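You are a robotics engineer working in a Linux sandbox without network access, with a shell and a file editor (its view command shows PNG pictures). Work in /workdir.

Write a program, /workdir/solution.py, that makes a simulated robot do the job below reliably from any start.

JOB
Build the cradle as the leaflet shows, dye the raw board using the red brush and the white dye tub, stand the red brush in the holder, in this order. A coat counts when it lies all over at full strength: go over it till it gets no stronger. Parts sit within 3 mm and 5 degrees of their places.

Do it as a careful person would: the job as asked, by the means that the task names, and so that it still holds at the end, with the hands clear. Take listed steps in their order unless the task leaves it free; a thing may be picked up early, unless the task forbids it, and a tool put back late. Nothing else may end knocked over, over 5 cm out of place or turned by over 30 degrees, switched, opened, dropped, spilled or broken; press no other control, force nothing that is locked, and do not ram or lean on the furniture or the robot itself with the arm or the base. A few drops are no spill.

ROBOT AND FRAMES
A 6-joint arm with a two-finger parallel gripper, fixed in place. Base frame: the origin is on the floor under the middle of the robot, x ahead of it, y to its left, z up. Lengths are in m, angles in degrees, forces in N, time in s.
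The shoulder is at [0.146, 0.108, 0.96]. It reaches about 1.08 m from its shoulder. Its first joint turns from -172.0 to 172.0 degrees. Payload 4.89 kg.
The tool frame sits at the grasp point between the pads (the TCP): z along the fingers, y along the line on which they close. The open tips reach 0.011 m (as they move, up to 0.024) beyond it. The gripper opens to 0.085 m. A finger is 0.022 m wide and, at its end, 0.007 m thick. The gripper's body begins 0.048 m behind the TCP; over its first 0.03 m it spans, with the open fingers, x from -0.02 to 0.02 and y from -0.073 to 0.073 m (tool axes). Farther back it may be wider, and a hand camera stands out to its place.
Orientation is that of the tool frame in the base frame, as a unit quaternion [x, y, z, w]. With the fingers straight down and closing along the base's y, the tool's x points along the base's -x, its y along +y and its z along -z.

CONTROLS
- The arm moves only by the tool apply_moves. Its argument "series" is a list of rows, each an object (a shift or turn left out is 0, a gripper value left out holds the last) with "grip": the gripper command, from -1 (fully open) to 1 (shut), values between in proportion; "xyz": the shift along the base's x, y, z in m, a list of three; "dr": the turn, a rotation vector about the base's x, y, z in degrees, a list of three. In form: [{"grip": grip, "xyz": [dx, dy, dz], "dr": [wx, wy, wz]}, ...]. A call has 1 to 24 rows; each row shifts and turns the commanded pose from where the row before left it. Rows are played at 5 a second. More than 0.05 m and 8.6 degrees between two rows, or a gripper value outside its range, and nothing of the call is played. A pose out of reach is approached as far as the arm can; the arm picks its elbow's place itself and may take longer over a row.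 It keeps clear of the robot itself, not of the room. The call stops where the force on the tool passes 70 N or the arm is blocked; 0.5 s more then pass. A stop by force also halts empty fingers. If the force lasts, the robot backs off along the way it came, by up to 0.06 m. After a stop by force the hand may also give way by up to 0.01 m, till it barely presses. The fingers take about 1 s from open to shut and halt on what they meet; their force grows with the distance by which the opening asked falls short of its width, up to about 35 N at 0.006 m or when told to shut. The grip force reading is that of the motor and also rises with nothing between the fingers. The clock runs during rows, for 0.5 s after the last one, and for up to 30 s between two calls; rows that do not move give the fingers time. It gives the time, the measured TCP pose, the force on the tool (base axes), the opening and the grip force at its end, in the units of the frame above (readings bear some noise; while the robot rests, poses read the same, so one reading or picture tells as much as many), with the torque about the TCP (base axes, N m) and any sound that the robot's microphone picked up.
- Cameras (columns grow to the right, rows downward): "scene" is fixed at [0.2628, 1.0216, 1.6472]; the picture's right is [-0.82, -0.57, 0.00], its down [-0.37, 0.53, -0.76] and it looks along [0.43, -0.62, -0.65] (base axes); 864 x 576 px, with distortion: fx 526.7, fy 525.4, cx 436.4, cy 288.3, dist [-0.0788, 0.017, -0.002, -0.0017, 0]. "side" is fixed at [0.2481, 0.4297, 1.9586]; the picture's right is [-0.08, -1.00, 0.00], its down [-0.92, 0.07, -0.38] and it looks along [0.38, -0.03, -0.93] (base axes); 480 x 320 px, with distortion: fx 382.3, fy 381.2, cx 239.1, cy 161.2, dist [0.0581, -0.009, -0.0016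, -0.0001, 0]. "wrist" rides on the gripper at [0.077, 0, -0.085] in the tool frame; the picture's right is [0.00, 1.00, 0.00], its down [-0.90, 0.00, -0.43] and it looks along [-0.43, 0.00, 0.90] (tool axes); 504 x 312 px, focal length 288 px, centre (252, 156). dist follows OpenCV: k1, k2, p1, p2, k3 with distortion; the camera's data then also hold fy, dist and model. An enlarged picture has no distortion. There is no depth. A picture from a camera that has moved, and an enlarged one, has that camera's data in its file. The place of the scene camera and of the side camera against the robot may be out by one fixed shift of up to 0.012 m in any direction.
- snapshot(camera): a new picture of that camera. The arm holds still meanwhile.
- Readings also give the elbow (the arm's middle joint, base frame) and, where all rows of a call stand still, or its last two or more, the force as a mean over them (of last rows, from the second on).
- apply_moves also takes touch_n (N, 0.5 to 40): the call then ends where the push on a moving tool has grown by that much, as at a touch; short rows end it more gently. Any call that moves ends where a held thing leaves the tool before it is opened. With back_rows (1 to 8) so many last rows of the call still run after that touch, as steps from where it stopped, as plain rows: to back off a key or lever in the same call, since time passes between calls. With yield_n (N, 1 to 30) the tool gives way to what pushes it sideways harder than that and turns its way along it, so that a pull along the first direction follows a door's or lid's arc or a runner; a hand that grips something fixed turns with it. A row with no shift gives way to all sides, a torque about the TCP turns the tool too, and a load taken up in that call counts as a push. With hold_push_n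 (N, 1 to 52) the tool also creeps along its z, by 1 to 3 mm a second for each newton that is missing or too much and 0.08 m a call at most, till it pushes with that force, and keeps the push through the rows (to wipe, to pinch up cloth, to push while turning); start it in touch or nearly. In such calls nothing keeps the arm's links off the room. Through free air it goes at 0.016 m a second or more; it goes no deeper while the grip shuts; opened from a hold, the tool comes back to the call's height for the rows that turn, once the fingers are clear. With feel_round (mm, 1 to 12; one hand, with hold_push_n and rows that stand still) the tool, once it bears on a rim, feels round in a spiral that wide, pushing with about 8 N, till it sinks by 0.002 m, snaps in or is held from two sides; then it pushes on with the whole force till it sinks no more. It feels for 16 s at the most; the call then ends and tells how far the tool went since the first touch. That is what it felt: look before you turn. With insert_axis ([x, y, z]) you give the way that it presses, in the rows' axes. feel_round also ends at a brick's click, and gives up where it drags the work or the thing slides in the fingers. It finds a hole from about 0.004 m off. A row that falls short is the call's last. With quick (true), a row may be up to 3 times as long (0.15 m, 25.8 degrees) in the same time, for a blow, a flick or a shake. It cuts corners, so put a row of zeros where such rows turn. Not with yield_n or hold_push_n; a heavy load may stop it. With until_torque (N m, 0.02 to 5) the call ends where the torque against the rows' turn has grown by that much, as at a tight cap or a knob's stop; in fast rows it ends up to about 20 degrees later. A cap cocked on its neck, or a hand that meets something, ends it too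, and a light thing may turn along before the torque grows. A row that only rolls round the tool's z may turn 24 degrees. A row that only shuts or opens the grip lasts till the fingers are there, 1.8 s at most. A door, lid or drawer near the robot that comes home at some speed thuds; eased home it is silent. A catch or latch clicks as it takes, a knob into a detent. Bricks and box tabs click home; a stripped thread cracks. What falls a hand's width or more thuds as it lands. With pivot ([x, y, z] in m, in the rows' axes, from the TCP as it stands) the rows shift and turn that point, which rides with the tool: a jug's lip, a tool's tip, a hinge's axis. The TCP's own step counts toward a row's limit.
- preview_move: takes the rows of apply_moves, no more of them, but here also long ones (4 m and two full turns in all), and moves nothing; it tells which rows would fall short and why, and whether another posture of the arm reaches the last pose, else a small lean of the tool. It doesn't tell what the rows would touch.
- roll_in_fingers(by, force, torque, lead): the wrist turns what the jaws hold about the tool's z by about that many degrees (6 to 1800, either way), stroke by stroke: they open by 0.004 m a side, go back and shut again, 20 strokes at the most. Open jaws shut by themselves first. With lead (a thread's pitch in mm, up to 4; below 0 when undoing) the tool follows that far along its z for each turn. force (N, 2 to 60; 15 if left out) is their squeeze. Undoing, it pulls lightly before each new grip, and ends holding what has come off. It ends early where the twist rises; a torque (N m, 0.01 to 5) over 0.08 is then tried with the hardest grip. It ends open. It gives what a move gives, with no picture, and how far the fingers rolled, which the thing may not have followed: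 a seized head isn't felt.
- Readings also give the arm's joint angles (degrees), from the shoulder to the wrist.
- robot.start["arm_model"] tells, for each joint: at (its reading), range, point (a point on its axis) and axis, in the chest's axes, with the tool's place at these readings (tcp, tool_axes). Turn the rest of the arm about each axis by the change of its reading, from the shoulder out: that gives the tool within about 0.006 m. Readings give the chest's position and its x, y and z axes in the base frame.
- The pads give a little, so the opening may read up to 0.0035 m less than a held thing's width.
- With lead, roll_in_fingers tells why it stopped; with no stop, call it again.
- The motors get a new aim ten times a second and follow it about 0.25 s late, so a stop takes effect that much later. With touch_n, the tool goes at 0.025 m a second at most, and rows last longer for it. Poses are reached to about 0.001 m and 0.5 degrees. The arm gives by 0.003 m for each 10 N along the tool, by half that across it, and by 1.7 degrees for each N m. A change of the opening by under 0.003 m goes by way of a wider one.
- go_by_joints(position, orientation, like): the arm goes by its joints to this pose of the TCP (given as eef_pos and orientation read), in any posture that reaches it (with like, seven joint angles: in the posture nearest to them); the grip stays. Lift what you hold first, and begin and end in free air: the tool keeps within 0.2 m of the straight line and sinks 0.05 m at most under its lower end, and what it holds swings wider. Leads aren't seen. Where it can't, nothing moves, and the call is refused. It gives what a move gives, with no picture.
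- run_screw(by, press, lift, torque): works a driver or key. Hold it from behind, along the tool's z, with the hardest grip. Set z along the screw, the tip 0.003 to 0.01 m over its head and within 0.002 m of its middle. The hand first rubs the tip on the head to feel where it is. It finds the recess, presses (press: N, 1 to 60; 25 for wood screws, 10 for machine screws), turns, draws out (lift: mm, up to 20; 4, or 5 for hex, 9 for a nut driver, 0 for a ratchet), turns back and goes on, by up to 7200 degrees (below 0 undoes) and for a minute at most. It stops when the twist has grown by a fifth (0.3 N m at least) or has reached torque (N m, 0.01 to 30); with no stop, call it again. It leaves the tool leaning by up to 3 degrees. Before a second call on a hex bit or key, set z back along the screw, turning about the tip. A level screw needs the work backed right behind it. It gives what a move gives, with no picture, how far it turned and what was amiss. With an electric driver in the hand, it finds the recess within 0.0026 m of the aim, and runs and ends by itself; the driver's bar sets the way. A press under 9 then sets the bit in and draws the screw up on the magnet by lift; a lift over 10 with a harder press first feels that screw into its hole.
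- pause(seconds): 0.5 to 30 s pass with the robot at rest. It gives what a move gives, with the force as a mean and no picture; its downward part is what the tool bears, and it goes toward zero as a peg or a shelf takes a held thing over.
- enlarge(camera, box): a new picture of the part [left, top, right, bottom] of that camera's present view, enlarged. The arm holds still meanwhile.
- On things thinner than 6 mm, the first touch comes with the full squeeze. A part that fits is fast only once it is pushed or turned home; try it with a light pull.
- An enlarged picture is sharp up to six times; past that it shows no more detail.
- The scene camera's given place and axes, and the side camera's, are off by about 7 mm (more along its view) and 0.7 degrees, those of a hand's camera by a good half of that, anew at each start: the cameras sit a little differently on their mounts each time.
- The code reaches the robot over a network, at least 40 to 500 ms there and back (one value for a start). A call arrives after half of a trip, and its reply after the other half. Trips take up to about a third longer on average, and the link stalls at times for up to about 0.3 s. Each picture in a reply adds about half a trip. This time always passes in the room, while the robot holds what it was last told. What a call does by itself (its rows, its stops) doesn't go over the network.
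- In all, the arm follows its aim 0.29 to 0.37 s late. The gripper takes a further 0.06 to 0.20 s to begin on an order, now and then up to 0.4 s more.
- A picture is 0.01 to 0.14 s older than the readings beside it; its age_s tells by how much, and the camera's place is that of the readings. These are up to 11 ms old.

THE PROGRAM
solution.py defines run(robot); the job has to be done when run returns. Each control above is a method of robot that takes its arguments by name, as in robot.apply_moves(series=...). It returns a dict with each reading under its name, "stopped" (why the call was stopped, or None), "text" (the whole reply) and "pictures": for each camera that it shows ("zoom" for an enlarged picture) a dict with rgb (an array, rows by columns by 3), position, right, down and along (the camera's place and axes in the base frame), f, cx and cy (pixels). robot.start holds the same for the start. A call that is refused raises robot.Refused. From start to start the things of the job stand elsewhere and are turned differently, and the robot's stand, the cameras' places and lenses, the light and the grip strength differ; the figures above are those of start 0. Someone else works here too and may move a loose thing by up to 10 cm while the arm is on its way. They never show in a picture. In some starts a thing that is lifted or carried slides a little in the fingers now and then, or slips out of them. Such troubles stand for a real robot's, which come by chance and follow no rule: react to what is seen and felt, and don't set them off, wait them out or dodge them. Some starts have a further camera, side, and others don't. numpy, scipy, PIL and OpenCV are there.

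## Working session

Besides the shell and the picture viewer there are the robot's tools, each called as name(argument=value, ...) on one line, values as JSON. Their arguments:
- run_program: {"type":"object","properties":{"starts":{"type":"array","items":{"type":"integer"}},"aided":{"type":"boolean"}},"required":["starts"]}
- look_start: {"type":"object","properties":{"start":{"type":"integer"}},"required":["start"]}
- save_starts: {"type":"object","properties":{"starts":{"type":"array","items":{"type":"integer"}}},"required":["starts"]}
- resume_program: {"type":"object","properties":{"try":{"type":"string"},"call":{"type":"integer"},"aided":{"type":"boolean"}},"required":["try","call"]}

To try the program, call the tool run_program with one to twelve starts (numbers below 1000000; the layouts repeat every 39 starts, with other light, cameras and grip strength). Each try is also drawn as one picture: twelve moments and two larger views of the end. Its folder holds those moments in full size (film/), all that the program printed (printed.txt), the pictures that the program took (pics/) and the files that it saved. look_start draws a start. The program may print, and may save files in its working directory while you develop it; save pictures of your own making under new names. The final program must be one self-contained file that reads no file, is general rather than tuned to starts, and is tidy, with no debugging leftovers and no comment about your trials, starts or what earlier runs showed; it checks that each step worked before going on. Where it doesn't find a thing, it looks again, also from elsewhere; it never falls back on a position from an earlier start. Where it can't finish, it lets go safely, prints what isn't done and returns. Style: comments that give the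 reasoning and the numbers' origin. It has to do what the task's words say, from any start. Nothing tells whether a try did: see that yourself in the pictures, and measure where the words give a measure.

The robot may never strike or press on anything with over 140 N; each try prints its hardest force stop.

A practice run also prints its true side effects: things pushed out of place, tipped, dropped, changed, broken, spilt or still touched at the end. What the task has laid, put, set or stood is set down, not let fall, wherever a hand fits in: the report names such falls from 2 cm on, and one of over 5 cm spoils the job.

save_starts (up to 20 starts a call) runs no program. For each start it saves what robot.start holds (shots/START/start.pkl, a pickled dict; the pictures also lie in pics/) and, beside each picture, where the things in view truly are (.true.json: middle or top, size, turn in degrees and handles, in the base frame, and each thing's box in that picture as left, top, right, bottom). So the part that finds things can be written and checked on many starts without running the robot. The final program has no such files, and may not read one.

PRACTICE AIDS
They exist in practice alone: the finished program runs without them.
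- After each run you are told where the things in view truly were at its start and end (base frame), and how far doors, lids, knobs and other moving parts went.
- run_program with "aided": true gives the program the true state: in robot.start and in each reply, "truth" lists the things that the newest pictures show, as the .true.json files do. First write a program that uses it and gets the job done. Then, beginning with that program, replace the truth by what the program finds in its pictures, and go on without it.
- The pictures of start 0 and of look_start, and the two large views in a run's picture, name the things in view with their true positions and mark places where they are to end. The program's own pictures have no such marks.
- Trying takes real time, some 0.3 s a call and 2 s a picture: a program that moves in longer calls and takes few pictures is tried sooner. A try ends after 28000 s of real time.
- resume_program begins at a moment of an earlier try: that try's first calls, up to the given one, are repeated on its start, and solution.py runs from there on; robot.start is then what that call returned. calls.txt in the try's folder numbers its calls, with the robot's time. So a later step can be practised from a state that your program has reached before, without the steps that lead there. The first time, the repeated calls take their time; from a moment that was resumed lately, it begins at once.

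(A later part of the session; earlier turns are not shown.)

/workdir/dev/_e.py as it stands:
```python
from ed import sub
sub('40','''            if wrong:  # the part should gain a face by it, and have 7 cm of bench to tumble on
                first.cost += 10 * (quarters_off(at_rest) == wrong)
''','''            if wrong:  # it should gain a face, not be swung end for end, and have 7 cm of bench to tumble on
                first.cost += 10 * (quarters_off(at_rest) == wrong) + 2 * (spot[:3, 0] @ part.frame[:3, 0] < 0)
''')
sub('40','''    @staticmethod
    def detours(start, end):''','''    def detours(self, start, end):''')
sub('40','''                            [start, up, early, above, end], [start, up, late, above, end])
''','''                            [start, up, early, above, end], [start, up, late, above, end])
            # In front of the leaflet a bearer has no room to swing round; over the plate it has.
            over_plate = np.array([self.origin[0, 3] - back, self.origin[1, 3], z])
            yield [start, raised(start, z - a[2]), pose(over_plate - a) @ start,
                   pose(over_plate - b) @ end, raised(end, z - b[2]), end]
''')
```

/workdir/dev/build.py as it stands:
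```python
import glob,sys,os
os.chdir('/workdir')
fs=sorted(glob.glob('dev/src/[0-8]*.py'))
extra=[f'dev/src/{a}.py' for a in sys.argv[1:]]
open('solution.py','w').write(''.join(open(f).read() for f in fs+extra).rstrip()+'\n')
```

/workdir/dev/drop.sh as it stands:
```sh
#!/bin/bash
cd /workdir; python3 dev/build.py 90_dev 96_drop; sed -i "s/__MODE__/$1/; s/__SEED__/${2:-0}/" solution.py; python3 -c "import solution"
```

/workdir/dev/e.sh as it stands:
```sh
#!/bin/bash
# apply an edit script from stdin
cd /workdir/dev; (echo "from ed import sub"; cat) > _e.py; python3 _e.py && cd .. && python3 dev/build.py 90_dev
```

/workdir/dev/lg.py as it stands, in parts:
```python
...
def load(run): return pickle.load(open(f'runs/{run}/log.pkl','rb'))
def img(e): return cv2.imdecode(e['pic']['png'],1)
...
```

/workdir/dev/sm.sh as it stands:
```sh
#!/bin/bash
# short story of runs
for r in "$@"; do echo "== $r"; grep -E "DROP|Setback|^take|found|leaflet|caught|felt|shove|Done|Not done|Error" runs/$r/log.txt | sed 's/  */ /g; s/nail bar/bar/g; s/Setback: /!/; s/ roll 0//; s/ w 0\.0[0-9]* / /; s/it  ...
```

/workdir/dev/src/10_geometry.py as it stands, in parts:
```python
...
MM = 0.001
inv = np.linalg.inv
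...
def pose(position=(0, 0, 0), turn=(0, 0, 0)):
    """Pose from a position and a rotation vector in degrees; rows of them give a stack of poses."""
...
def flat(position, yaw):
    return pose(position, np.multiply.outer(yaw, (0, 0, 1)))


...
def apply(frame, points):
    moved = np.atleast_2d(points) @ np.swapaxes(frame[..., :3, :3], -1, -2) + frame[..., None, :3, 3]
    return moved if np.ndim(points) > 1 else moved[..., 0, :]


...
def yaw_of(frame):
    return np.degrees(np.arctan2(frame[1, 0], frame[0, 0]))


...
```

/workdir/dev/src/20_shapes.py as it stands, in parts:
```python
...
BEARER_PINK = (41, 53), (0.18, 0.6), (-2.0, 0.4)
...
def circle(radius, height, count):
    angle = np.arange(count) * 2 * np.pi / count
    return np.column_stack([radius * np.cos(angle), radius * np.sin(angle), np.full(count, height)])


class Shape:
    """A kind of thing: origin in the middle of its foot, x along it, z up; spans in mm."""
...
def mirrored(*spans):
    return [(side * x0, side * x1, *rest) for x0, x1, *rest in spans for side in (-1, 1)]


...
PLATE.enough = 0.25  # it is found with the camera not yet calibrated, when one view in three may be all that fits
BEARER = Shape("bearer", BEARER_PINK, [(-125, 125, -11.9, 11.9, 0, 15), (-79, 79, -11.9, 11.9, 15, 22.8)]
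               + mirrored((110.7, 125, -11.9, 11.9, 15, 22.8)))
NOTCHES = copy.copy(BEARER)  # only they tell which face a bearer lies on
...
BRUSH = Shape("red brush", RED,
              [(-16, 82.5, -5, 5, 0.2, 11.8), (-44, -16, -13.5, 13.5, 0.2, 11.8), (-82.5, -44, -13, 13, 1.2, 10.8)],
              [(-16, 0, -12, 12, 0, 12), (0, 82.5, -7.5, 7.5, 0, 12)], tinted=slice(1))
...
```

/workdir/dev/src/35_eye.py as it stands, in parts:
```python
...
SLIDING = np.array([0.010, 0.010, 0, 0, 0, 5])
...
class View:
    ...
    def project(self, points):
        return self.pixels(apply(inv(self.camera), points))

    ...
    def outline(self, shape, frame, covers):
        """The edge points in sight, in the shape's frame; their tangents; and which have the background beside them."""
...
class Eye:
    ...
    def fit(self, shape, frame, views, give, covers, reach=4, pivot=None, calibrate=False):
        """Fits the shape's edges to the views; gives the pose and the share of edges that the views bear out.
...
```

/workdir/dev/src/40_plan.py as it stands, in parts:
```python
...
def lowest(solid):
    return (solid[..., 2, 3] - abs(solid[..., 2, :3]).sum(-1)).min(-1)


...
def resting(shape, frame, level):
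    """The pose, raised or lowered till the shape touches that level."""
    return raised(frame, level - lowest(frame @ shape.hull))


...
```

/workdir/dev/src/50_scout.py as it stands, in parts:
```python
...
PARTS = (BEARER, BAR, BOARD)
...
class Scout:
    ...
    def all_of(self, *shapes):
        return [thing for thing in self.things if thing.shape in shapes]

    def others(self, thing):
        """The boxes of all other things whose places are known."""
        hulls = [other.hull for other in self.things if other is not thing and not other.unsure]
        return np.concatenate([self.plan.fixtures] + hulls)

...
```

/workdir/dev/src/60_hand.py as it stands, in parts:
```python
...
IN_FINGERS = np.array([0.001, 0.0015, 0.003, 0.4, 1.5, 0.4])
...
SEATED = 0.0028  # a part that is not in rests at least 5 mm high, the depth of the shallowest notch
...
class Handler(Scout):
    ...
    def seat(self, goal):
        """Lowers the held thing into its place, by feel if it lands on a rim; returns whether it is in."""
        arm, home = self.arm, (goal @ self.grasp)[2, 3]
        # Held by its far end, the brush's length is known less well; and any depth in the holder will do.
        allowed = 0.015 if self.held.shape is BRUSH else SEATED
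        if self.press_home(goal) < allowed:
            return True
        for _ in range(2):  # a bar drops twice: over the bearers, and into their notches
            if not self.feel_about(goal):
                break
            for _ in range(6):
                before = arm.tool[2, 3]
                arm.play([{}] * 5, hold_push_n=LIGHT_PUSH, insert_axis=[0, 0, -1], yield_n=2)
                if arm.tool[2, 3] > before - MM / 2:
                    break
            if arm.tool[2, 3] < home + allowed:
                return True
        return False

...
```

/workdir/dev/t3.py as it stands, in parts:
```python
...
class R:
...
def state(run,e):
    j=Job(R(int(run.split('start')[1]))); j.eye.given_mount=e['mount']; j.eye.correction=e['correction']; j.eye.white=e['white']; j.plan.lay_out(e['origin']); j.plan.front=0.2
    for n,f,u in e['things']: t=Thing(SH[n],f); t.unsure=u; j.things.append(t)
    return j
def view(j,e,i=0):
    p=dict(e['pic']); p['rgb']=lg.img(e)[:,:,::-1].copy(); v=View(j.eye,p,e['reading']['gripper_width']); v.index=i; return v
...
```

```bash
cd /workdir && python3 dev/build.py 90_dev && cat dev/lg.py | head -30; python3 - <<'EOF'
import sys; sys.path[:0]=['.','dev']
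from t3 import *
for run,idx in (('062_start0',(44,45)),('062_start21',(42,50)),('062_start29',(58,))):
    L=lg.load(run)
    for i in idx:
        e=L[i]; print([ {k:x[k] for k in x if k in('centre','size','yaw','tilt')} for x in e['truth'] if 'bearer' in x['name']], e['reading']['gripper_width'])
L=lg.load('062_start0')
ims=[]
for run,i in (('062_start0',43),('062_start0',44),('062_start21',42),('062_start29',58)):
    L=lg.load(run); e=L[i]; j=state(run,e); v=view(j,e)
    n=L[i+1]; T=pose(e['reading']['eef_pos'],Rotation.from_quat(e['reading']['orientation']).as_rotvec(degrees=True))
    f=T@inv(e['held'][1]) if e['held'] else min((t.frame for t in j.all_of(BEARER)),key=lambda f:np.linalg.norm(f[:3,3]-T[:3,3]))
    im=cv2.resize(lg.img(e),None,fx=3,fy=3,interpolation=cv2.INTER_CUBIC)
    for p in v.project(apply(f,v.outline(BEARER,f,j.plan.ground)[0])): cv2.circle(im,tuple(((p+.5)*3).astype(int).tolist()),1,(255,0,0),-1)
    ims.append(im[:800,570:950])
cv2.imwrite('dev/s.png',np.hstack(ims))
EOF
```

```text
import pickle,cv2,numpy as np,sys
def load(run): return pickle.load(open(f'runs/{run}/log.pkl','rb'))
def img(e): return cv2.imdecode(e['pic']['png'],1)
def sheet(items,cols=3,w=504):
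    ims=[]
    for lab,im in items:
        im=cv2.resize(im,(w,int(w*0.62)),interpolation=cv2.INTER_AREA if im.shape[1]>w else cv2.INTER_CUBIC); cv2.putText(im,lab,(4,15),0,0.5,(0,255,255),1); ims.append(im)
    while len(ims)%cols: ims.append(ims[0]*0)
    cv2.imwrite('dev/s.png',np.vstack([np.hstack(ims[i:i+cols]) for i in range(0,len(ims),cols)]))
if __name__=='__main__':
    L=load(sys.argv[1])
    if len(sys.argv)==2: print(' '.join(f"{i}:{e['tag']}({e['reading']['gripper_width']*1000:.0f})" for i,e in enumerate(L)))
    else:
        idx=[int(a) for a in sys.argv[4:]]; sheet([(f"{i} {L[i]['tag']}",img(L[i])) for i in idx],int(sys.argv[2]),int(sys.argv[3]))
[{'centre': [0.626, 0.571, 0.834], 'size': [0.25, 0.024, 0.024], 'yaw': 91.0, 'tilt': 90}, {'centre': [0.797, 0.289, 0.821], 'size': [0.25, 0.024, 0.024], 'yaw': -90.0, 'tilt': 0}] 0.024
[{'centre': [0.639, 0.571, 0.834], 'size': [0.25, 0.024, 0.024], 'yaw': 90.0, 'tilt': 37}, {'centre': [0.797, 0.289, 0.821], 'size': [0.25, 0.024, 0.024], 'yaw': -90.0, 'tilt': 0}] 0.024
[{'centre': [0.797, 0.29, 0.821], 'size': [0.25, 0.024, 0.024], 'yaw': -90.0, 'tilt': 0}, {'centre': [0.683, 0.579, 0.835], 'size': [0.25, 0.024, 0.024], 'yaw': -88.0, 'tilt': 86}] 0.0243
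[{'centre': [0.797, 0.29, 0.821], 'size': [0.25, 0.024, 0.024], 'yaw': -90.0, 'tilt': 0}, {'centre': [0.786, -0.212, 0.834], 'size': [0.25, 0.024, 0.024], 'yaw': -90.0, 'tilt': 90}] 0.0243
[{'centre': [0.74, -0.218, 0.833], 'size': [0.25, 0.024, 0.024], 'yaw': 135.0, 'tilt': 90}, {'centre': [0.847, 0.29, 0.821], 'size': [0.25, 0.024, 0.024], 'yaw': -90.0, 'tilt': 0}] 0.0241
```

View /workdir/dev/s.png

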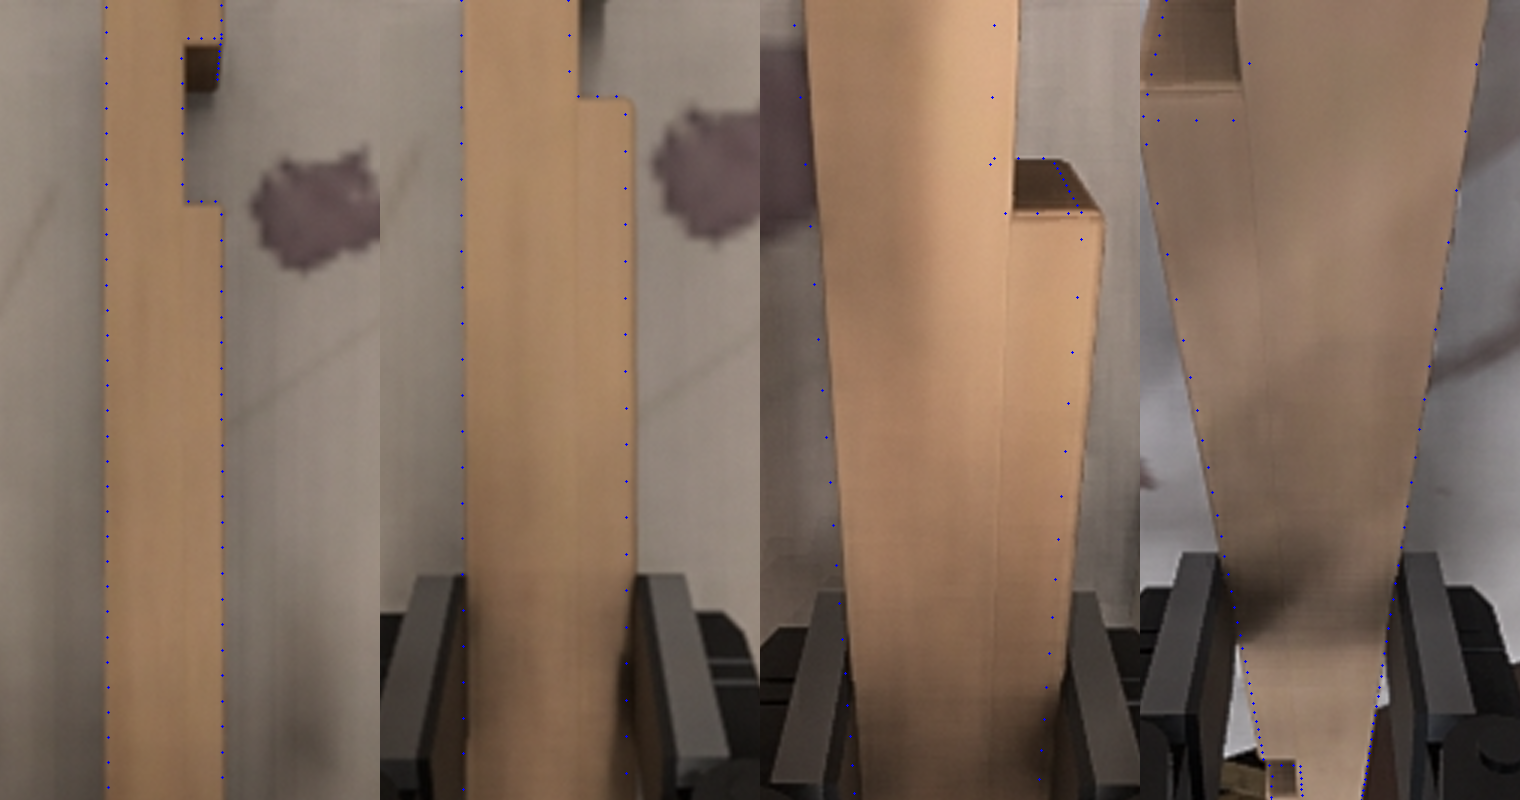

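```bash
cd /workdir && cat > dev/t51.py <<'EOF'
# in-hand errors of the bearer against truth for other section sizes
import sys,glob; sys.path[:0]=['.','dev']
from t3 import *
def mk(w,n,h,w2=None):
    w2=w2 or w
    return Shape("bearer",BEARER_PINK,[(-125,125,-w,w,0,n),(-79,79,-w2,w2,n,h)]+mirrored((110.7,125,-w2,w2,n,h)))
M={k:mk(*k) for k in((11.9,15,22.8),(11.9,16,23.8),(11.8,16,23.8),(11.8,15.8,23.6),(11.7,16,23.8))}
res={k:[] for k in M}
for r in sorted(glob.glob('runs/06[02]_start*')+glob.glob('runs/059_start*')):
    run=r[5:]; L=lg.load(run)
    for e in L:
        if e['held'] and e['held'][0]=='bearer' and e['tag']=='measure_hold':
            j=state(run,e); v=view(j,e); T=pose(e['reading']['eef_pos'],Rotation.from_quat(e['reading']['orientation']).as_rotvec(degrees=True)); f=T@inv(e['held'][1])
            X=[x for x in e['truth'] if 'bearer' in x['name']]
            if not X or abs(f[2,0])>0.3 or abs(T[2,1])>0.3: continue
            x=min(X,key=lambda x:np.linalg.norm(f[:3,3]-x['centre'])); pv=flat(T[:3,3],yaw_of(T@flat((0,0,0),90))-90)
            for k,sh in M.items():
                g,q=max((j.eye.fit(sh,f,[v],IN_FINGERS,j.plan.ground,p,pv) for p in(10,3.3)),key=lambda a:a[1])
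                res[k].append([x['tilt'],q,*(g[:3,:3].T@(apply(g,(0,0,.012))-x['centre'])*1000)[:1],(apply(g,(0,0,.012))-x['centre'])[2]*1000])
for k,a in res.items():
    a=np.array(a); print(k,*[f"| t{t} n{m.sum()} q{np.median(a[m,1]):.3f} |x|{np.median(abs(a[m,2])):.2f} z{np.median(a[m,3]):.2f}±{a[m,3].std():.2f}" for t in(0,90,180) if (m:=abs(a[:,0]-t)<15).any()])
EOF
python3 -W ignore dev/t51.py; grep -n -E "nail bar" runs/062_start29/log.txt | sed -n 8,32p | cut -c1-150
```

```text
(11.9, 15, 22.8) | t0 n132 q0.938 |x|0.66 z-0.06±0.75 | t90 n13 q0.941 |x|1.46 z3.21±1.56 | t180 n6 q0.985 |x|0.36 z0.21±0.50
(11.9, 16, 23.8) | t0 n132 q0.934 |x|0.63 z-0.92±0.75 | t90 n13 q0.973 |x|0.49 z-0.45±0.69 | t180 n6 q0.985 |x|0.30 z0.12±0.49
(11.8, 16, 23.8) | t0 n132 q0.939 |x|0.72 z-0.44±0.70 | t90 n13 q0.976 |x|0.56 z-0.39±0.60 | t180 n6 q0.982 |x|0.41 z0.98±0.50
(11.8, 15.8, 23.6) | t0 n132 q0.939 |x|0.72 z-0.25±0.70 | t90 n13 q0.976 |x|0.60 z0.58±0.66 | t180 n6 q0.982 |x|0.41 z0.98±0.50
(11.7, 16, 23.8) | t0 n132 q0.940 |x|0.88 z0.03±0.70 | t90 n13 q0.975 |x|0.57 z-0.30±0.52 | t180 n6 q0.977 |x|0.74 z1.79±0.56
31:   hold #19 q0.96 moved [ 1.5 -1.4  1.9] [ 0.1 -0.  -0.1] nail bar 
34:take nail bar t=287.3 cost 1.2 roll 0 w 0.030 at [ -7.  -0. -11.] z [ 0.    0.87 -0.5 ]
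38:find_again nail bar [ 0.776 -0.158  0.868] # 23
39:   sight #25/3 q0.84 nail bar 
40:   sight #28/3 q0.83 nail bar 
41:   found q0.73 [ 0.776 -0.14   0.868] nail bar 
89:take nail bar t=806.4 cost 4.3 roll 0 w 0.030 at [-23.   0.  26.] z [ 0.01  0.64 -0.77]
90:   sight #68/1 q0.83 nail bar err [ -0.3 -16.7   0.2] yaw 22.1 tilt 90/90
91:   sight #69/1 q0.81 nail bar err [ -0.4 -18.5   0.2] yaw 22.3 tilt 90/90
92:   hold #70 q0.86 moved [ 1.6 -0.3 -0.6] [0.  0.2 0.1] nail bar err [ -0.1 -16.7  -1.7] yaw -49.1 tilt 90/90
93:   hold #71 q0.69 moved [ 1.7  0.6 -1.8] [ 0.  -1.3  0.2] nail bar err [-3.   0.2 18.2] yaw -179.8 tilt 1/180
96:   sight #72/1 q0.58 nail bar err [10.9  0.5 -1.8] yaw 179.7 tilt 0/155
97:take nail bar t=874.5 cost 5.8 roll 0 w 0.030 at [-23.   0.  26.] z [ 0.77 -0.02 -0.64]
98:   sight #73/1 q0.60 nail bar err [11.4  0.6 -1.8] yaw 179.9 tilt 0/155
99:   sight #74/1 q0.56 nail bar err [10.8  0.5 -1.8] yaw 179.9 tilt 0/155
100:   hold #75 q0.41 moved [-0.2  3.2  5.6] [ 0.  -0.5  0.3] nail bar err [10.6 -2.   7. ] yaw -180.0 tilt 0/142
101:   hold #76 q0.64 moved [-0.4 -0.2  2.1] [-0.  -0.   0.1] nail bar err [10.  -2.8  9.1] yaw -179.8 tilt 0/142
106:   hold #77 q0.69 moved [-0.6 -0.5  0.1] [-0.   0.7  0. ] nail bar err [10.3 -2.8  9.8] yaw -177.9 tilt 1/142
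110:Setback: the nail bar would not go into its place
112:find_again nail bar [0.685 0.511 0.81 ] # 78
113:   found q0.88 [0.708 0.5   0.815] nail bar err [-0.8  1.5  0.1] yaw -0.1 tilt 90/90
114:take nail bar t=1167.3 cost 4.7 roll 0 w 0.030 at [-21.   0.  28.] z [-0.33 -0.55 -0.77]
115:   sight #81/1 q0.97 nail bar err [0.8 1.  0.2] yaw 0.1
116:   sight #82/1 q0.95 nail bar err [0.6 1.2 0.2] yaw 0.2
117:   hold #83 q0.97 moved [ 0.7 -0.5 -0.9] [-0.  -0.9  0. ] nail bar err [ 0.2  1.1 -1. ] yaw -0.1
```

```bash
cd /workdir && cat > dev/t52.py <<'EOF'
import sys,glob; sys.path[:0]=['.','dev']
from t3 import *
def mk(w,n,h):
    return Shape("bearer",BEARER_PINK,[(-125,125,-w,w,0,n),(-79,79,-w,w,n,h)]+mirrored((110.7,125,-w,w,n,h)))
M={k:mk(*k) for k in((11.9,15,22.8),(11.8,15.8,23.6),(11.8,15.7,23.5),(11.9,15.8,23.6))}
res={k:[] for k in M}
for r in sorted(glob.glob('runs/06[02]_start*')+glob.glob('runs/059_start*')):
    run=r[5:]; L=lg.load(run)
    for e,n in zip(L,L[1:]):
        if e['tag'] in('deliver','take'):
            j=state(run,n); v=view(j,e); cam=v.camera; c=cam[:3,3]+cam[:3,2]*(0.82-cam[2,3])/cam[2,2]
            t=min(j.all_of(*PARTS),key=lambda t:np.linalg.norm(t.place-c)); X=[x for x in e['truth'] if 'bearer' in x['name']]
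            if t.shape is not BEARER or not X or abs(t.frame[2,0])>0.3: continue
            x=min(X,key=lambda x:np.linalg.norm(t.centre-x['centre']))
            if np.linalg.norm(t.centre-x['centre'])>0.005: continue
            for k,sh in M.items():
                f=t.frame if x['tilt']<20 else resting(sh,t.frame,j.plan.bench)
                g,q=j.eye.fit(sh,f,[v],SLIDING,j.others(t),3); d=(apply(g,(0,0,.012))-x['centre'])*1000
                res[k].append([x['tilt']+30*(e['tag']=='deliver'),q,d[0],d[1]])
for k,a in res.items():
    a=np.array(a); print(k,*[f"\n   t{t} n{m.sum()} q{np.median(a[m,1]):.3f} x{a[m,2].mean():.2f}±{a[m,2].std():.2f} y{a[m,3].mean():.2f}±{a[m,3].std():.2f}" for t in(0,30,90,180) if (m:=abs(a[:,0]-t)<10).any()])
EOF
python3 -W ignore dev/t52.py
```

```text
(11.9, 15, 22.8) 
   t0 n153 q0.863 x0.20±0.84 y0.17±0.80 
   t30 n63 q0.932 x0.21±0.87 y0.20±0.65 
   t90 n22 q0.791 x1.09±0.94 y0.05±1.02 
   t180 n2 q0.966 x-0.77±0.03 y-0.79±0.29
(11.8, 15.8, 23.6) 
   t0 n153 q0.846 x0.17±0.84 y0.06±1.10 
   t30 n63 q0.886 x0.19±0.88 y0.18±0.70 
   t90 n22 q0.946 x0.81±0.83 y0.03±1.00 
   t180 n2 q0.953 x-0.77±0.01 y-0.59±0.48
(11.8, 15.7, 23.5) 
   t0 n153 q0.852 x0.18±0.84 y0.07±1.03 
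   t30 n63 q0.892 x0.20±0.88 y0.18±0.69 
   t90 n22 q0.941 x0.84±0.82 y0.03±1.00 
   t180 n2 q0.950 x-0.77±0.01 y-0.62±0.46
(11.9, 15.8, 23.6) 
   t0 n153 q0.826 x0.14±0.84 y0.05±1.09 
   t30 n63 q0.883 x0.15±0.87 y0.17±0.70 
   t90 n22 q0.939 x0.82±0.82 y0.01±1.01 
   t180 n2 q0.979 x-0.77±0.02 y-0.59±0.49
```

```bash
cd /workdir && cat > dev/t53.py <<'EOF'
import sys,glob; sys.path[:0]=['.','dev']
from t3 import *
def mk(w,w2,n,h,a,b,L,L2):
    return Shape("bearer",BEARER_PINK,[(-L,L,-w,w,0,n),(-a,a,-w2,w2,n,h)]+mirrored((b,L2,-w2,w2,n,h)))
C=[]
for r in sorted(glob.glob('runs/06[02]_start*')+glob.glob('runs/059_start*')):
    run=r[5:]; L=lg.load(run)
    for i,(e,n) in enumerate(zip(L,L[1:])):
        X=[x for x in e['truth'] or [] if 'bearer' in x['name']]
        if not X: continue
        if e['tag'] in('deliver','take'):
            j=state(run,n); v=view(j,e); cam=v.camera; c=cam[:3,3]+cam[:3,2]*(0.82-cam[2,3])/cam[2,2]
            t=min(j.all_of(*PARTS),key=lambda t:np.linalg.norm(t.place-c))
            if t.shape is not BEARER or abs(t.frame[2,0])>0.3: continue
            x=min(X,key=lambda x:np.linalg.norm(t.centre-x['centre']))
            if np.linalg.norm(t.centre-x['centre'])>0.005 or (x['tilt']<10 and e['tag']=='take' and i%2): continue
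            C.append((e['tag'][0]+str(round(x['tilt']/90)),j,v,t.frame,x,j.others(t),None))
        elif e['held'] and e['held'][0]=='bearer' and e['tag']=='measure_hold':
            j=state(run,e); v=view(j,e); T=pose(e['reading']['eef_pos'],Rotation.from_quat(e['reading']['orientation']).as_rotvec(degrees=True)); f=T@inv(e['held'][1])
            if abs(f[2,0])>0.3 or abs(T[2,1])>0.3: continue
            x=min(X,key=lambda x:np.linalg.norm(f[:3,3]-x['centre']))
            C.append(('h'+str(round(x['tilt']/90)),j,v,f,x,j.plan.ground,flat(T[:3,3],yaw_of(T@flat((0,0,0),90))-90)))
def ev(k):
    sh=mk(*k); R={}
    for tag,j,v,f,x,cov,pv in C:
        if pv is None: g,q=j.eye.fit(sh,f if x['tilt']<20 else resting(sh,f,j.plan.bench),[v],SLIDING,cov,3)
        else: g,q=max((j.eye.fit(sh,f,[v],IN_FINGERS,cov,p,pv) for p in(10,3.3)),key=lambda a:a[1])
        d=(apply(g,(0,0,.012))-x['centre'])*1000; R.setdefault(tag,[]).append([q,d@g[:3,0],d[2]])
    print(k,'\n  ',*[f"{t} q{np.median(a[:,0]):.3f} l{np.sqrt((a[:,1]**2).mean()):.2f}"+(f" z{np.median(a[:,2]):.1f}" if t[0]=='h' else '')+' |' for t,a in sorted((t,np.array(a)) for t,a in R.items())],flush=True)
for k in eval(sys.argv[1]): ev(k)
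EOF
python3 -W ignore dev/t53.py "[(11.9,11.9,15,22.8,79,110.7,125,125),(11.8,11.8,15.8,23.6,78.7,110.5,124.7,124.7),(11.75,11.75,15.8,23.7,78.7,110.7,124.7,124.7),(11.8,11.8,15.8,23.6,78.5,110.3,124.4,124.4),(11.75,11.75,15.8,23.7,78.7,111,124.4,124.4),(11.8,11.8,15.8,23.6,79,110.7,124.5,124.5)]"
```

```text
(11.9, 11.9, 15, 22.8, 79, 110.7, 125, 125) 
   d0 q0.932 l0.68 | h0 q0.938 l0.86 z-0.1 | h1 q0.941 l1.83 z3.2 | h2 q0.985 l0.43 z0.2 | t0 q0.875 l0.80 | t1 q0.791 l0.98 | t2 q0.966 l0.84 |
(11.8, 11.8, 15.8, 23.6, 78.7, 110.5, 124.7, 124.7) 
   d0 q0.922 l0.68 | h0 q0.938 l1.07 z-0.2 | h1 q0.975 l0.89 z0.5 | h2 q0.984 l0.53 z0.9 | t0 q0.867 l1.05 | t1 q0.947 l1.00 | t2 q0.952 l0.63 |
(11.75, 11.75, 15.8, 23.7, 78.7, 110.7, 124.7, 124.7) 
   d0 q0.894 l0.69 | h0 q0.937 l1.16 z-0.1 | h1 q0.972 l0.78 z0.1 | h2 q0.983 l0.66 z1.4 | t0 q0.855 l1.14 | t1 q0.937 l1.00 | t2 q0.936 l0.61 |
(11.8, 11.8, 15.8, 23.6, 78.5, 110.3, 124.4, 124.4) 
   d0 q0.937 l0.68 | h0 q0.935 l1.19 z-0.2 | h1 q0.975 l0.84 z0.4 | h2 q0.986 l0.53 z0.8 | t0 q0.884 l0.99 | t1 q0.946 l1.05 | t2 q0.952 l0.62 |
(11.75, 11.75, 15.8, 23.7, 78.7, 111, 124.4, 124.4) 
   d0 q0.880 l0.69 | h0 q0.936 l1.17 z-0.1 | h1 q0.972 l0.79 z0.1 | h2 q0.985 l0.62 z1.3 | t0 q0.839 l1.09 | t1 q0.925 l1.03 | t2 q0.936 l0.59 |
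(11.8, 11.8, 15.8, 23.6, 79, 110.7, 124.5, 124.5) 
   d0 q0.897 l0.70 | h0 q0.940 l0.92 z-0.2 | h1 q0.977 l0.91 z0.6 | h2 q0.986 l0.52 z0.8 | t0 q0.847 l1.01 | t1 q0.946 l0.98 | t2 q0.952 l0.56 |
```

```bash
cd /workdir && python3 -W ignore dev/t53.py "[(11.8,11.8,15.8,23.6,79,110.2,124.5,124.5),(11.8,11.8,15.7,23.4,79,110.3,124.7,124.7),(11.85,11.85,15.5,23.3,79,110.3,124.7,124.7),(11.9,11.8,15.6,23.4,79,110.2,125,124.6)]"
```

```text
(11.8, 11.8, 15.8, 23.6, 79, 110.2, 124.5, 124.5) 
   d0 q0.933 l0.68 | h0 q0.939 l0.92 z-0.2 | h1 q0.977 l0.91 z0.6 | h2 q0.986 l0.52 z0.8 | t0 q0.880 l0.95 | t1 q0.950 l1.05 | t2 q0.952 l0.56 |
(11.8, 11.8, 15.7, 23.4, 79, 110.3, 124.7, 124.7) 
   d0 q0.932 l0.68 | h0 q0.940 l0.93 z-0.1 | h1 q0.976 l1.15 z1.3 | h2 q0.984 l0.54 z0.9 | t0 q0.880 l0.89 | t1 q0.946 l1.03 | t2 q0.948 l0.66 |
(11.85, 11.85, 15.5, 23.3, 79, 110.3, 124.7, 124.7) 
   d0 q0.937 l0.68 | h0 q0.935 l0.90 z-0.2 | h1 q0.971 l1.26 z1.6 | h2 q0.986 l0.46 z0.5 | t0 q0.882 l0.86 | t1 q0.936 l1.02 | t2 q0.962 l0.68 |
(11.9, 11.8, 15.6, 23.4, 79, 110.2, 125, 124.6) 
   d0 q0.927 l0.68 | h0 q0.943 l0.92 z-0.1 | h1 q0.694 l1.10 z1.0 | h2 q0.985 l0.44 z0.2 | t0 q0.878 l0.87 | t1 q0.743 l1.04 | t2 q0.976 l0.78 |
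```

```bash
cd /workdir && dev/e.sh <<'EOF'
sub('20','''BEARER = Shape("bearer", BEARER_PINK, [(-125, 125, -11.9, 11.9, 0, 15), (-79, 79, -11.9, 11.9, 15, 22.8)]
               + mirrored((110.7, 125, -11.9, 11.9, 15, 22.8)))''','''BEARER = Shape("bearer", BEARER_PINK, [(-124.7, 124.7, -11.85, 11.85, 0, 15.5), (-79, 79, -11.85, 11.85, 15.5, 23.3)]
               + mirrored((110.3, 124.7, -11.85, 11.85, 15.5, 23.3)))''')
sub('60','''        # Held by its far end, the brush's length is known less well; and any depth in the holder will do.
        allowed = 0.015 if self.held.shape is BRUSH else SEATED
''','''        # Any depth in the holder will do for the brush, and on the bench there is nothing to go into.
        on_bench = lowest(goal @ self.held.shape.hull) < self.plan.bench + MM
        allowed = 0.015 if self.held.shape is BRUSH or on_bench else SEATED
''')
EOF
cp -r dev/src dev/src_bak_063; dev/drop.sh "dict(most=3,part=0.4,brush=0,nodye=1)" 7
```

```text
(no output)
```

run_program(starts=[1,3,7,10,12,16,19,26,31,33,35,38], aided=true)

```text
start 1: the program ran to its end; ended at 456 s after 251 calls; force stops 0; side effects: none; picture: runs/063_start1/film.png
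truly, at the start (base frame, m): notched bearer middle [0.602, 0.503, 0.812], turned -93.0 degrees; short nail bar middle [0.603, -0.07, 0.818], turned 1.0 degrees; notched bearer middle [0.659, 0.484, 0.812], turned -88.0 degrees; short nail bar middle [0.672, -0.036, 0.818], turned 7.0 degrees; raw board middle [0.61, 0.189, 0.808], turned -90.0 degrees; red brush middle [0.778, -0.115, 0.886], turned -90.0 degrees; white dye tub middle [0.777, -0.025, 0.828], turned -75.0 degrees; holder top [0.778, -0.115, 0.804], turned -90.0 degrees
truly, at the end (base frame, m): notched bearer middle [0.797, 0.19, 0.821], turned -90.0 degrees; short nail bar middle [0.755, 0.285, 0.838], turned -90.0 degrees; notched bearer middle [0.713, 0.19, 0.821], turned -90.0 degrees; short nail bar middle [0.755, 0.095, 0.838], turned -90.0 degrees; raw board middle [0.755, 0.19, 0.864], turned -90.0 degrees; red brush middle [0.778, -0.115, 0.886], turned -90.0 degrees; white dye tub middle [0.777, -0.025, 0.828], turned -75.0 degrees; holder top [0.778, -0.115, 0.804], turned -90.0 degrees
Done: cradle built, board dyed, brush in its holder. | setbacks 3

start 3: the program ran to its end; ended at 419 s after 227 calls; force stops 0; side effects: none; picture: runs/063_start3/film.png
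truly, at the start (base frame, m): notched bearer middle [0.593, 0.53, 0.812], turned -96.0 degrees; short nail bar middle [0.619, -0.135, 0.818], turned -6.0 degrees; notched bearer middle [0.664, 0.59, 0.812], turned 87.0 degrees; short nail bar middle [0.706, -0.164, 0.818], turned 172.0 degrees; raw board middle [0.631, 0.241, 0.808], turned -92.0 degrees; red brush middle [0.778, -0.065, 0.886], turned -90.0 degrees; white dye tub middle [0.699, 0.027, 0.828], turned 144.0 degrees; holder top [0.778, -0.065, 0.804], turned -90.0 degrees
truly, at the end (base frame, m): notched bearer middle [0.797, 0.24, 0.821], turned -90.0 degrees; short nail bar middle [0.756, 0.335, 0.838], turned -90.0 degrees; notched bearer middle [0.713, 0.24, 0.821], turned 90.0 degrees; short nail bar middle [0.755, 0.145, 0.838], turned -90.0 degrees; raw board middle [0.755, 0.241, 0.864], turned -90.0 degrees; red brush middle [0.778, -0.065, 0.886], turned -90.0 degrees; white dye tub middle [0.699, 0.027, 0.828], turned 144.0 degrees; holder top [0.778, -0.065, 0.804], turned -90.0 degrees
Done: cradle built, board dyed, brush in its holder. | setbacks 1

start 7: the program ran to its end; ended at 801 s after 360 calls; force stops 0; side effects: none; picture: runs/063_start7/film.png
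truly, at the start (base frame, m): notched bearer middle [0.736, 0.455, 0.812], turned -92.0 degrees; short nail bar middle [0.749, -0.088, 0.818], turned 4.0 degrees; notched bearer middle [0.813, 0.525, 0.812], turned -90.0 degrees; short nail bar middle [0.826, -0.123, 0.818], turned 157.0 degrees; raw board middle [0.77, 0.171, 0.808], turned -86.0 degrees; red brush middle [0.928, -0.115, 0.886], turned -90.0 degrees; white dye tub middle [0.945, -0.025, 0.828], turned -80.0 degrees; holder top [0.928, -0.115, 0.804], turned -90.0 degrees
truly, at the end (base frame, m): notched bearer middle [0.947, 0.19, 0.821], turned -90.0 degrees; short nail bar middle [0.905, 0.285, 0.838], turned -90.0 degrees; notched bearer middle [0.863, 0.19, 0.821], turned -90.0 degrees; short nail bar middle [0.905, 0.095, 0.838], turned -90.0 degrees; raw board middle [0.905, 0.19, 0.864], turned -90.0 degrees; red brush middle [0.928, -0.115, 0.886], turned -90.0 degrees; white dye tub middle [0.945, -0.025, 0.828], turned -80.0 degrees; holder top [0.928, -0.115, 0.804], turned -90.0 degrees
Done: cradle built, board dyed, brush in its holder. | setbacks 6

start 10: the program ran to its end; ended at 663 s after 320 calls; force stops 0; side effects: none; picture: runs/063_start10/film.png
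truly, at the start (base frame, m): notched bearer middle [0.693, 0.364, 0.812], turned -96.0 degrees; short nail bar middle [0.733, -0.15, 0.818], turned -5.0 degrees; notched bearer middle [0.756, 0.459, 0.812], turned -86.0 degrees; short nail bar middle [0.794, -0.286, 0.818], turned 177.0 degrees; raw board middle [0.729, 0.104, 0.808], turned -91.0 degrees; red brush middle [0.878, -0.165, 0.886], turned -90.0 degrees; white dye tub middle [0.881, -0.058, 0.828], turned -76.0 degrees; holder top [0.878, -0.165, 0.804], turned -90.0 degrees
truly, at the end (base frame, m): notched bearer middle [0.897, 0.14, 0.821], turned -90.0 degrees; short nail bar middle [0.855, 0.235, 0.838], turned -90.0 degrees; notched bearer middle [0.813, 0.14, 0.821], turned -90.0 degrees; short nail bar middle [0.854, 0.046, 0.838], turned -90.0 degrees; raw board middle [0.855, 0.141, 0.864], turned -90.0 degrees; red brush middle [0.878, -0.165, 0.886], turned -90.0 degrees; white dye tub middle [0.881, -0.058, 0.828], turned -76.0 degrees; holder top [0.878, -0.165, 0.804], turned -90.0 degrees
Done: cradle built, board dyed, brush in its holder. | setbacks 5

start 12: the program ran to its end; ended at 929 s after 509 calls; force stops 0; side effects: none; picture: runs/063_start12/film.png
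truly, at the start (base frame, m): notched bearer middle [0.754, 0.478, 0.812], turned -97.0 degrees; short nail bar middle [0.747, -0.188, 0.818], turned 10.0 degrees; notched bearer middle [0.815, 0.481, 0.812], turned -87.0 degrees; short nail bar middle [0.846, -0.145, 0.818], turned -142.0 degrees; raw board middle [0.78, 0.075, 0.808], turned -69.0 degrees; red brush middle [0.928, -0.115, 0.886], turned -90.0 degrees; white dye tub middle [0.768, 0.265, 0.828], turned 169.0 degrees; holder top [0.928, -0.115, 0.804], turned -90.0 degrees
truly, at the end (base frame, m): notched bearer middle [0.863, 0.19, 0.821], turned -90.0 degrees; short nail bar middle [0.905, 0.095, 0.838], turned -90.0 degrees; notched bearer middle [0.947, 0.19, 0.821], turned 90.0 degrees; short nail bar middle [0.904, 0.285, 0.838], turned -90.0 degrees; raw board middle [0.905, 0.19, 0.864], turned -90.0 degrees; red brush middle [0.928, -0.115, 0.886], turned -90.0 degrees; white dye tub middle [0.768, 0.265, 0.828], turned 169.0 degrees; holder top [0.928, -0.115, 0.804], turned -90.0 degrees
Done: cradle built, board dyed, brush in its holder. | setbacks 4

start 16: the program ran to its end; ended at 689 s after 392 calls; force stops 0; side effects: none; picture: runs/063_start16/film.png
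truly, at the start (base frame, m): notched bearer middle [0.742, 0.391, 0.812], turned -94.0 degrees; short nail bar middle [0.742, -0.204, 0.818], turned 157.0 degrees; notched bearer middle [0.81, 0.455, 0.812], turned 83.0 degrees; short nail bar middle [0.852, -0.126, 0.818], turned -18.0 degrees; raw board middle [0.763, 0.123, 0.808], turned -109.0 degrees; red brush middle [0.928, -0.215, 0.886], turned -90.0 degrees; white dye tub middle [0.864, -0.338, 0.828], turned 52.0 degrees; holder top [0.928, -0.215, 0.804], turned -90.0 degrees
truly, at the end (base frame, m): notched bearer middle [0.863, 0.09, 0.821], turned -90.0 degrees; short nail bar middle [0.906, 0.184, 0.838], turned -90.0 degrees; notched bearer middle [0.947, 0.09, 0.821], turned 90.0 degrees; short nail bar middle [0.905, -0.005, 0.838], turned -90.0 degrees; raw board middle [0.905, 0.09, 0.864], turned -90.0 degrees; red brush middle [0.928, -0.215, 0.886], turned -90.0 degrees; white dye tub middle [0.864, -0.338, 0.828], turned 52.0 degrees; holder top [0.928, -0.215, 0.804], turned -90.0 degrees
Done: cradle built, board dyed, brush in its holder. | setbacks 3

start 19: the program ran to its end; ended at 630 s after 342 calls; force stops 0; side effects: none; picture: runs/063_start19/film.png
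truly, at the start (base frame, m): notched bearer middle [0.749, 0.517, 0.812], turned -85.0 degrees; short nail bar middle [0.756, -0.009, 0.818], turned -31.0 degrees; notched bearer middle [0.813, 0.526, 0.812], turned -93.0 degrees; short nail bar middle [0.842, -0.016, 0.818], turned -3.0 degrees; raw board middle [0.764, 0.248, 0.808], turned -87.0 degrees; red brush middle [0.928, -0.065, 0.886], turned -90.0 degrees; white dye tub middle [0.942, 0.038, 0.828], turned -6.0 degrees; holder top [0.928, -0.065, 0.804], turned -90.0 degrees
truly, at the end (base frame, m): notched bearer middle [0.947, 0.24, 0.821], turned -90.0 degrees; short nail bar middle [0.905, 0.335, 0.838], turned -90.0 degrees; notched bearer middle [0.863, 0.24, 0.821], turned -90.0 degrees; short nail bar middle [0.905, 0.145, 0.838], turned -90.0 degrees; raw board middle [0.905, 0.24, 0.864], turned -90.0 degrees; red brush middle [0.928, -0.065, 0.886], turned -90.0 degrees; white dye tub middle [0.942, 0.038, 0.828], turned -6.0 degrees; holder top [0.928, -0.065, 0.804], turned -90.0 degrees
Done: cradle built, board dyed, brush in its holder. | setbacks 4

start 26: the program ran to its end; ended at 476 s after 213 calls; force stops 0; side effects: none; picture: runs/063_start26/film.png
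truly, at the start (base frame, m): notched bearer middle [0.652, 0.437, 0.812], turned -86.0 degrees; short nail bar middle [0.659, -0.129, 0.818], turned 177.0 degrees; notched bearer middle [0.715, 0.454, 0.812], turned -93.0 degrees; short nail bar middle [0.802, -0.278, 0.818], turned 122.0 degrees; raw board middle [0.683, 0.115, 0.808], turned -87.0 degrees; red brush middle [0.828, -0.165, 0.886], turned -90.0 degrees; white dye tub middle [0.797, -0.081, 0.828], turned 113.0 degrees; holder top [0.828, -0.165, 0.804], turned -90.0 degrees
truly, at the end (base frame, m): notched bearer middle [0.847, 0.14, 0.821], turned -90.0 degrees; short nail bar middle [0.805, 0.235, 0.838], turned -90.0 degrees; notched bearer middle [0.763, 0.14, 0.821], turned -90.0 degrees; short nail bar middle [0.805, 0.045, 0.838], turned -90.0 degrees; raw board middle [0.805, 0.14, 0.864], turned -90.0 degrees; red brush middle [0.828, -0.165, 0.886], turned -90.0 degrees; white dye tub middle [0.797, -0.081, 0.828], turned 113.0 degrees; holder top [0.828, -0.165, 0.804], turned -90.0 degrees
Done: cradle built, board dyed, brush in its holder. | setbacks 0

start 31: the program ran to its end; ended at 397 s after 233 calls; force stops 0; side effects: none; picture: runs/063_start31/film.png
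truly, at the start (base frame, m): notched bearer middle [0.604, 0.59, 0.812], turned 92.0 degrees; short nail bar middle [0.722, -0.138, 0.818], turned -79.0 degrees; notched bearer middle [0.665, 0.563, 0.812], turned -98.0 degrees; short nail bar middle [0.625, -0.006, 0.818], turned 22.0 degrees; raw board middle [0.635, 0.205, 0.808], turned -90.0 degrees; red brush middle [0.778, -0.065, 0.886], turned -90.0 degrees; white dye tub middle [0.74, 0.025, 0.828], turned -156.0 degrees; holder top [0.778, -0.065, 0.804], turned -90.0 degrees
truly, at the end (base frame, m): notched bearer middle [0.713, 0.24, 0.821], turned 90.0 degrees; short nail bar middle [0.754, 0.335, 0.838], turned -90.0 degrees; notched bearer middle [0.797, 0.24, 0.821], turned -90.0 degrees; short nail bar middle [0.755, 0.145, 0.838], turned -90.0 degrees; raw board middle [0.755, 0.24, 0.864], turned -90.0 degrees; red brush middle [0.778, -0.065, 0.886], turned -90.0 degrees; white dye tub middle [0.74, 0.025, 0.828], turned -156.0 degrees
Done: cradle built, board dyed, brush in its holder. | setbacks 1

start 33: the program ran to its end; ended at 774 s after 380 calls; force stops 0; side effects: none; picture: runs/063_start33/film.png
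truly, at the start (base frame, m): notched bearer middle [0.711, 0.472, 0.812], turned -88.0 degrees; short nail bar middle [0.698, -0.101, 0.818], turned -3.0 degrees; notched bearer middle [0.786, 0.48, 0.812], turned 87.0 degrees; short nail bar middle [0.799, -0.033, 0.818], turned -53.0 degrees; raw board middle [0.714, 0.21, 0.808], turned -91.0 degrees; red brush middle [0.878, -0.115, 0.886], turned -90.0 degrees; white dye tub middle [0.811, -0.203, 0.828], turned 149.0 degrees; holder top [0.878, -0.115, 0.804], turned -90.0 degrees
truly, at the end (base frame, m): notched bearer middle [0.897, 0.19, 0.821], turned -90.0 degrees; short nail bar middle [0.855, 0.094, 0.838], turned -90.0 degrees; notched bearer middle [0.813, 0.19, 0.821], turned 90.0 degrees; short nail bar middle [0.854, 0.285, 0.838], turned -90.0 degrees; raw board middle [0.855, 0.19, 0.864], turned -90.0 degrees; red brush middle [0.878, -0.115, 0.886], turned -90.0 degrees; white dye tub middle [0.811, -0.203, 0.828], turned 149.0 degrees; holder top [0.878, -0.115, 0.804], turned -90.0 degrees
Done: cradle built, board dyed, brush in its holder. | setbacks 6

start 35: the program ran to its end; ended at 452 s after 230 calls; force stops 0; side effects: none; picture: runs/063_start35/film.png
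truly, at the start (base frame, m): notched bearer middle [0.714, 0.602, 0.812], turned -96.0 degrees; short nail bar middle [0.699, 0.032, 0.818], turned -9.0 degrees; notched bearer middle [0.783, 0.626, 0.812], turned -89.0 degrees; short nail bar middle [0.791, 0.068, 0.818], turned 10.0 degrees; raw board middle [0.714, 0.291, 0.808], turned -92.0 degrees; red brush middle [0.878, -0.015, 0.886], turned -90.0 degrees; white dye tub middle [0.868, -0.128, 0.828], turned 51.0 degrees; holder top [0.878, -0.015, 0.804], turned -90.0 degrees
truly, at the end (base frame, m): notched bearer middle [0.897, 0.289, 0.821], turned -90.0 degrees; short nail bar middle [0.856, 0.385, 0.838], turned -90.0 degrees; notched bearer middle [0.813, 0.289, 0.821], turned -90.0 degrees; short nail bar middle [0.854, 0.194, 0.838], turned -90.0 degrees; raw board middle [0.855, 0.29, 0.864], turned -90.0 degrees; red brush middle [0.878, -0.015, 0.886], turned -90.0 degrees; white dye tub middle [0.868, -0.128, 0.828], turned 51.0 degrees; holder top [0.878, -0.015, 0.804], turned -90.0 degrees
Done: cradle built, board dyed, brush in its holder. | setbacks 1

start 38: the program ran to its end; ended at 504 s after 274 calls; force stops 0; side effects: none; picture: runs/063_start38/film.png
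truly, at the start (base frame, m): notched bearer middle [0.755, 0.466, 0.812], turned -88.0 degrees; short nail bar middle [0.789, -0.063, 0.818], turned 165.0 degrees; notched bearer middle [0.807, 0.482, 0.812], turned -92.0 degrees; short nail bar middle [0.865, -0.18, 0.818], turned -178.0 degrees; raw board middle [0.763, 0.186, 0.808], turned -91.0 degrees; red brush middle [0.928, -0.115, 0.886], turned -90.0 degrees; white dye tub middle [0.937, -0.018, 0.828], turned -105.0 degrees; holder top [0.928, -0.115, 0.804], turned -90.0 degrees
truly, at the end (base frame, m): notched bearer middle [0.863, 0.19, 0.821], turned -90.0 degrees; short nail bar middle [0.905, 0.285, 0.838], turned -90.0 degrees; notched bearer middle [0.947, 0.19, 0.821], turned -90.0 degrees; short nail bar middle [0.905, 0.095, 0.838], turned -90.0 degrees; raw board middle [0.906, 0.19, 0.864], turned -90.0 degrees; red brush middle [0.928, -0.115, 0.886], turned -90.0 degrees; white dye tub middle [0.937, -0.018, 0.828], turned -105.0 degrees; holder top [0.928, -0.115, 0.804], turned -90.0 degrees
Done: cradle built, board dyed, brush in its holder. | setbacks 2
```

```bash
cd /workdir && cat > dev/st.sh <<'EOF'
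#!/bin/bash
# one-line stories of a batch
for r in runs/$1_start*; do W=110 N=90 dev/sm.sh ${r#runs/} | grep -v -E "leaflet|Done|felt True" | sed 's/ at \[.*//; s/\[ *0\.[0-9 .-]*\] //; s/take //; s/ t=\([0-9]*\)\.[0-9] cost//; s/ err \[[^]]*\]//; s/ yaw [-0-9.]*//; s/bearer/B/g; s/bar/b/g; s/red brush/R/; s/ found /F/; s/\] t [0-9.]*/]/; s/ than was planned for//; s/the //g' | tr '\n' '|' | sed 's/\]|!slip/]/g'; echo; done
EOF
chmod +x dev/st.sh; dev/st.sh 063
```

```text
== 063_start1|B 0.5|DROP B t 81.3|!slip|Fq0.82 B|B 2.9 roll 5|b 3.5|b 2.1|board 0.5|DROP board [-0. 27. 84.]|Fq0.86 board tilt 0/180|board 0.5|DROP board [ -0. 117. 66.]|Fq0.85 board tilt 0/180|board 1.4|
== 063_start10|B 0.5|B 0.9|!B lies otherwise|B 5.2 roll 5|DROP B [ 2. 42. 45.]|Fq0.79 B tilt 32/33|!fingers had no room around B|Fq0.78 B tilt 24/25|B 11.6|DROP B [ 9. 18. 62.]|Fq0.79 B tilt 12/13|B 0.7|b 6.8|DROP b [-40. 33. 61.]|Fq0.47 b|b 6.6|b 0.8|board 0.5|
== 063_start12|B 0.8|DROP B [172. 66. 164.]|Fq0.67 B tilt 88/90|B 2.3|DROP B [292. 68. 111.]|Fq0.84 B tilt 90/90|B 9.7|DROP B [372. 76. 92.]|Fq0.84 B tilt 180/180|B 20.7|Fq0.86 B |B 0.8|!slip|Fq0.76 B |B 0.8|B 18.3 roll 5|Fq0.82 B tilt 180/180|B 7.7|Fq0.84 B tilt 90/90|B 6.5|Fq0.87 B|B 0.7|b 3.1|b 0.8|board 0.6|
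== 063_start16|B 0.7|DROP B [136. 66. 122.]|Fq0.68 B tilt 91/91|B 13.3|DROP B [146. 64. 62.]|Fq0.63 B tilt 176/176|B 0.7|B 8.0|Fq0.83 B tilt 90/90|B 6.4|Fq0.85 B|B 0.7|b 3.7|b 0.7|board 0.6|DROP board [ 1. 55. 85.]|Fq0.89 board tilt 0/180|board 0.5|
== 063_start19|B 1.0|B 2.3 roll 5|!slip|Fq0.89 B|B 2.3 roll 5|b 3.4|b 0.8|DROP b [-150. 41. 61.]|Fq0.46 b tilt 15/15|b 2.1|DROP b [-117. 11. 60.]|Fq0.37 b tilt 21/20|b 3.9|DROP b [-171. 110. 54.]|Fq0.86 b|b 0.5|board 0.5|
== 063_start26|B 0.6|B 2.3 roll 5|b 2.7|b 0.9|board 0.5|
== 063_start3|B 0.5|!B lies otherwise|B 0.5|B 0.5|b 3.3|b 0.8|board 0.5|
== 063_start31|B 0.6|DROP B [-4. 69. 52.]|Fq0.79 B tilt 24/25|B 0.6|B 10.6|b 2.5|b 0.8|board 1.4|
== 063_start33|B 0.6|DROP B [198. 120. 54.]|Fq0.78 B tilt 5/5|B 0.6|DROP B [223. 127. 54.]|Fq0.74 B tilt 4/5|B 0.6|DROP B [221. 126. 54.]|Fq0.79 B tilt 4/5|B 0.6|B 5.2 roll 5|b 3.1|!slip|Fq0.87 b|b 3.1|b 0.7|!slip|Fq0.88 b|b 0.5|!slip|Fq0.91 b|b 0.5|board 0.5|
== 063_start35|B 0.6|B 9.3 roll 5|b 1.8|b 0.8|board 0.5|DROP board t 351.4|!slip|Fq0.78 board tilt 0/180|board 0.5|
== 063_start38|B 1.4|!slip|Fq0.90 B|B 0.8|B 0.7|b 3.2|b 0.7|board 0.5|DROP board t 412.5|!slip|Fq0.86 board|board 6.0 roll -5|
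== 063_start7|B 0.8|DROP B t 88.7|!slip|Fq0.75 B tilt 25/26|B 0.8|!fingers had no room around B|Fq0.79 board|Fq0.80 B tilt 26/26|!fingers had no room around B|Fq0.84 board|Fq0.79 B tilt 26/26|!fingers had no room around B|Fq0.87 board|Fq0.79 B tilt 26/26|!fingers had no room around B|Fq0.89 B|B 8.4|b 3.3|b 0.8|DROP b [-94. 10. 55.]|Fq0.36 b tilt 16/16|b 4.3|board 0.5|
```

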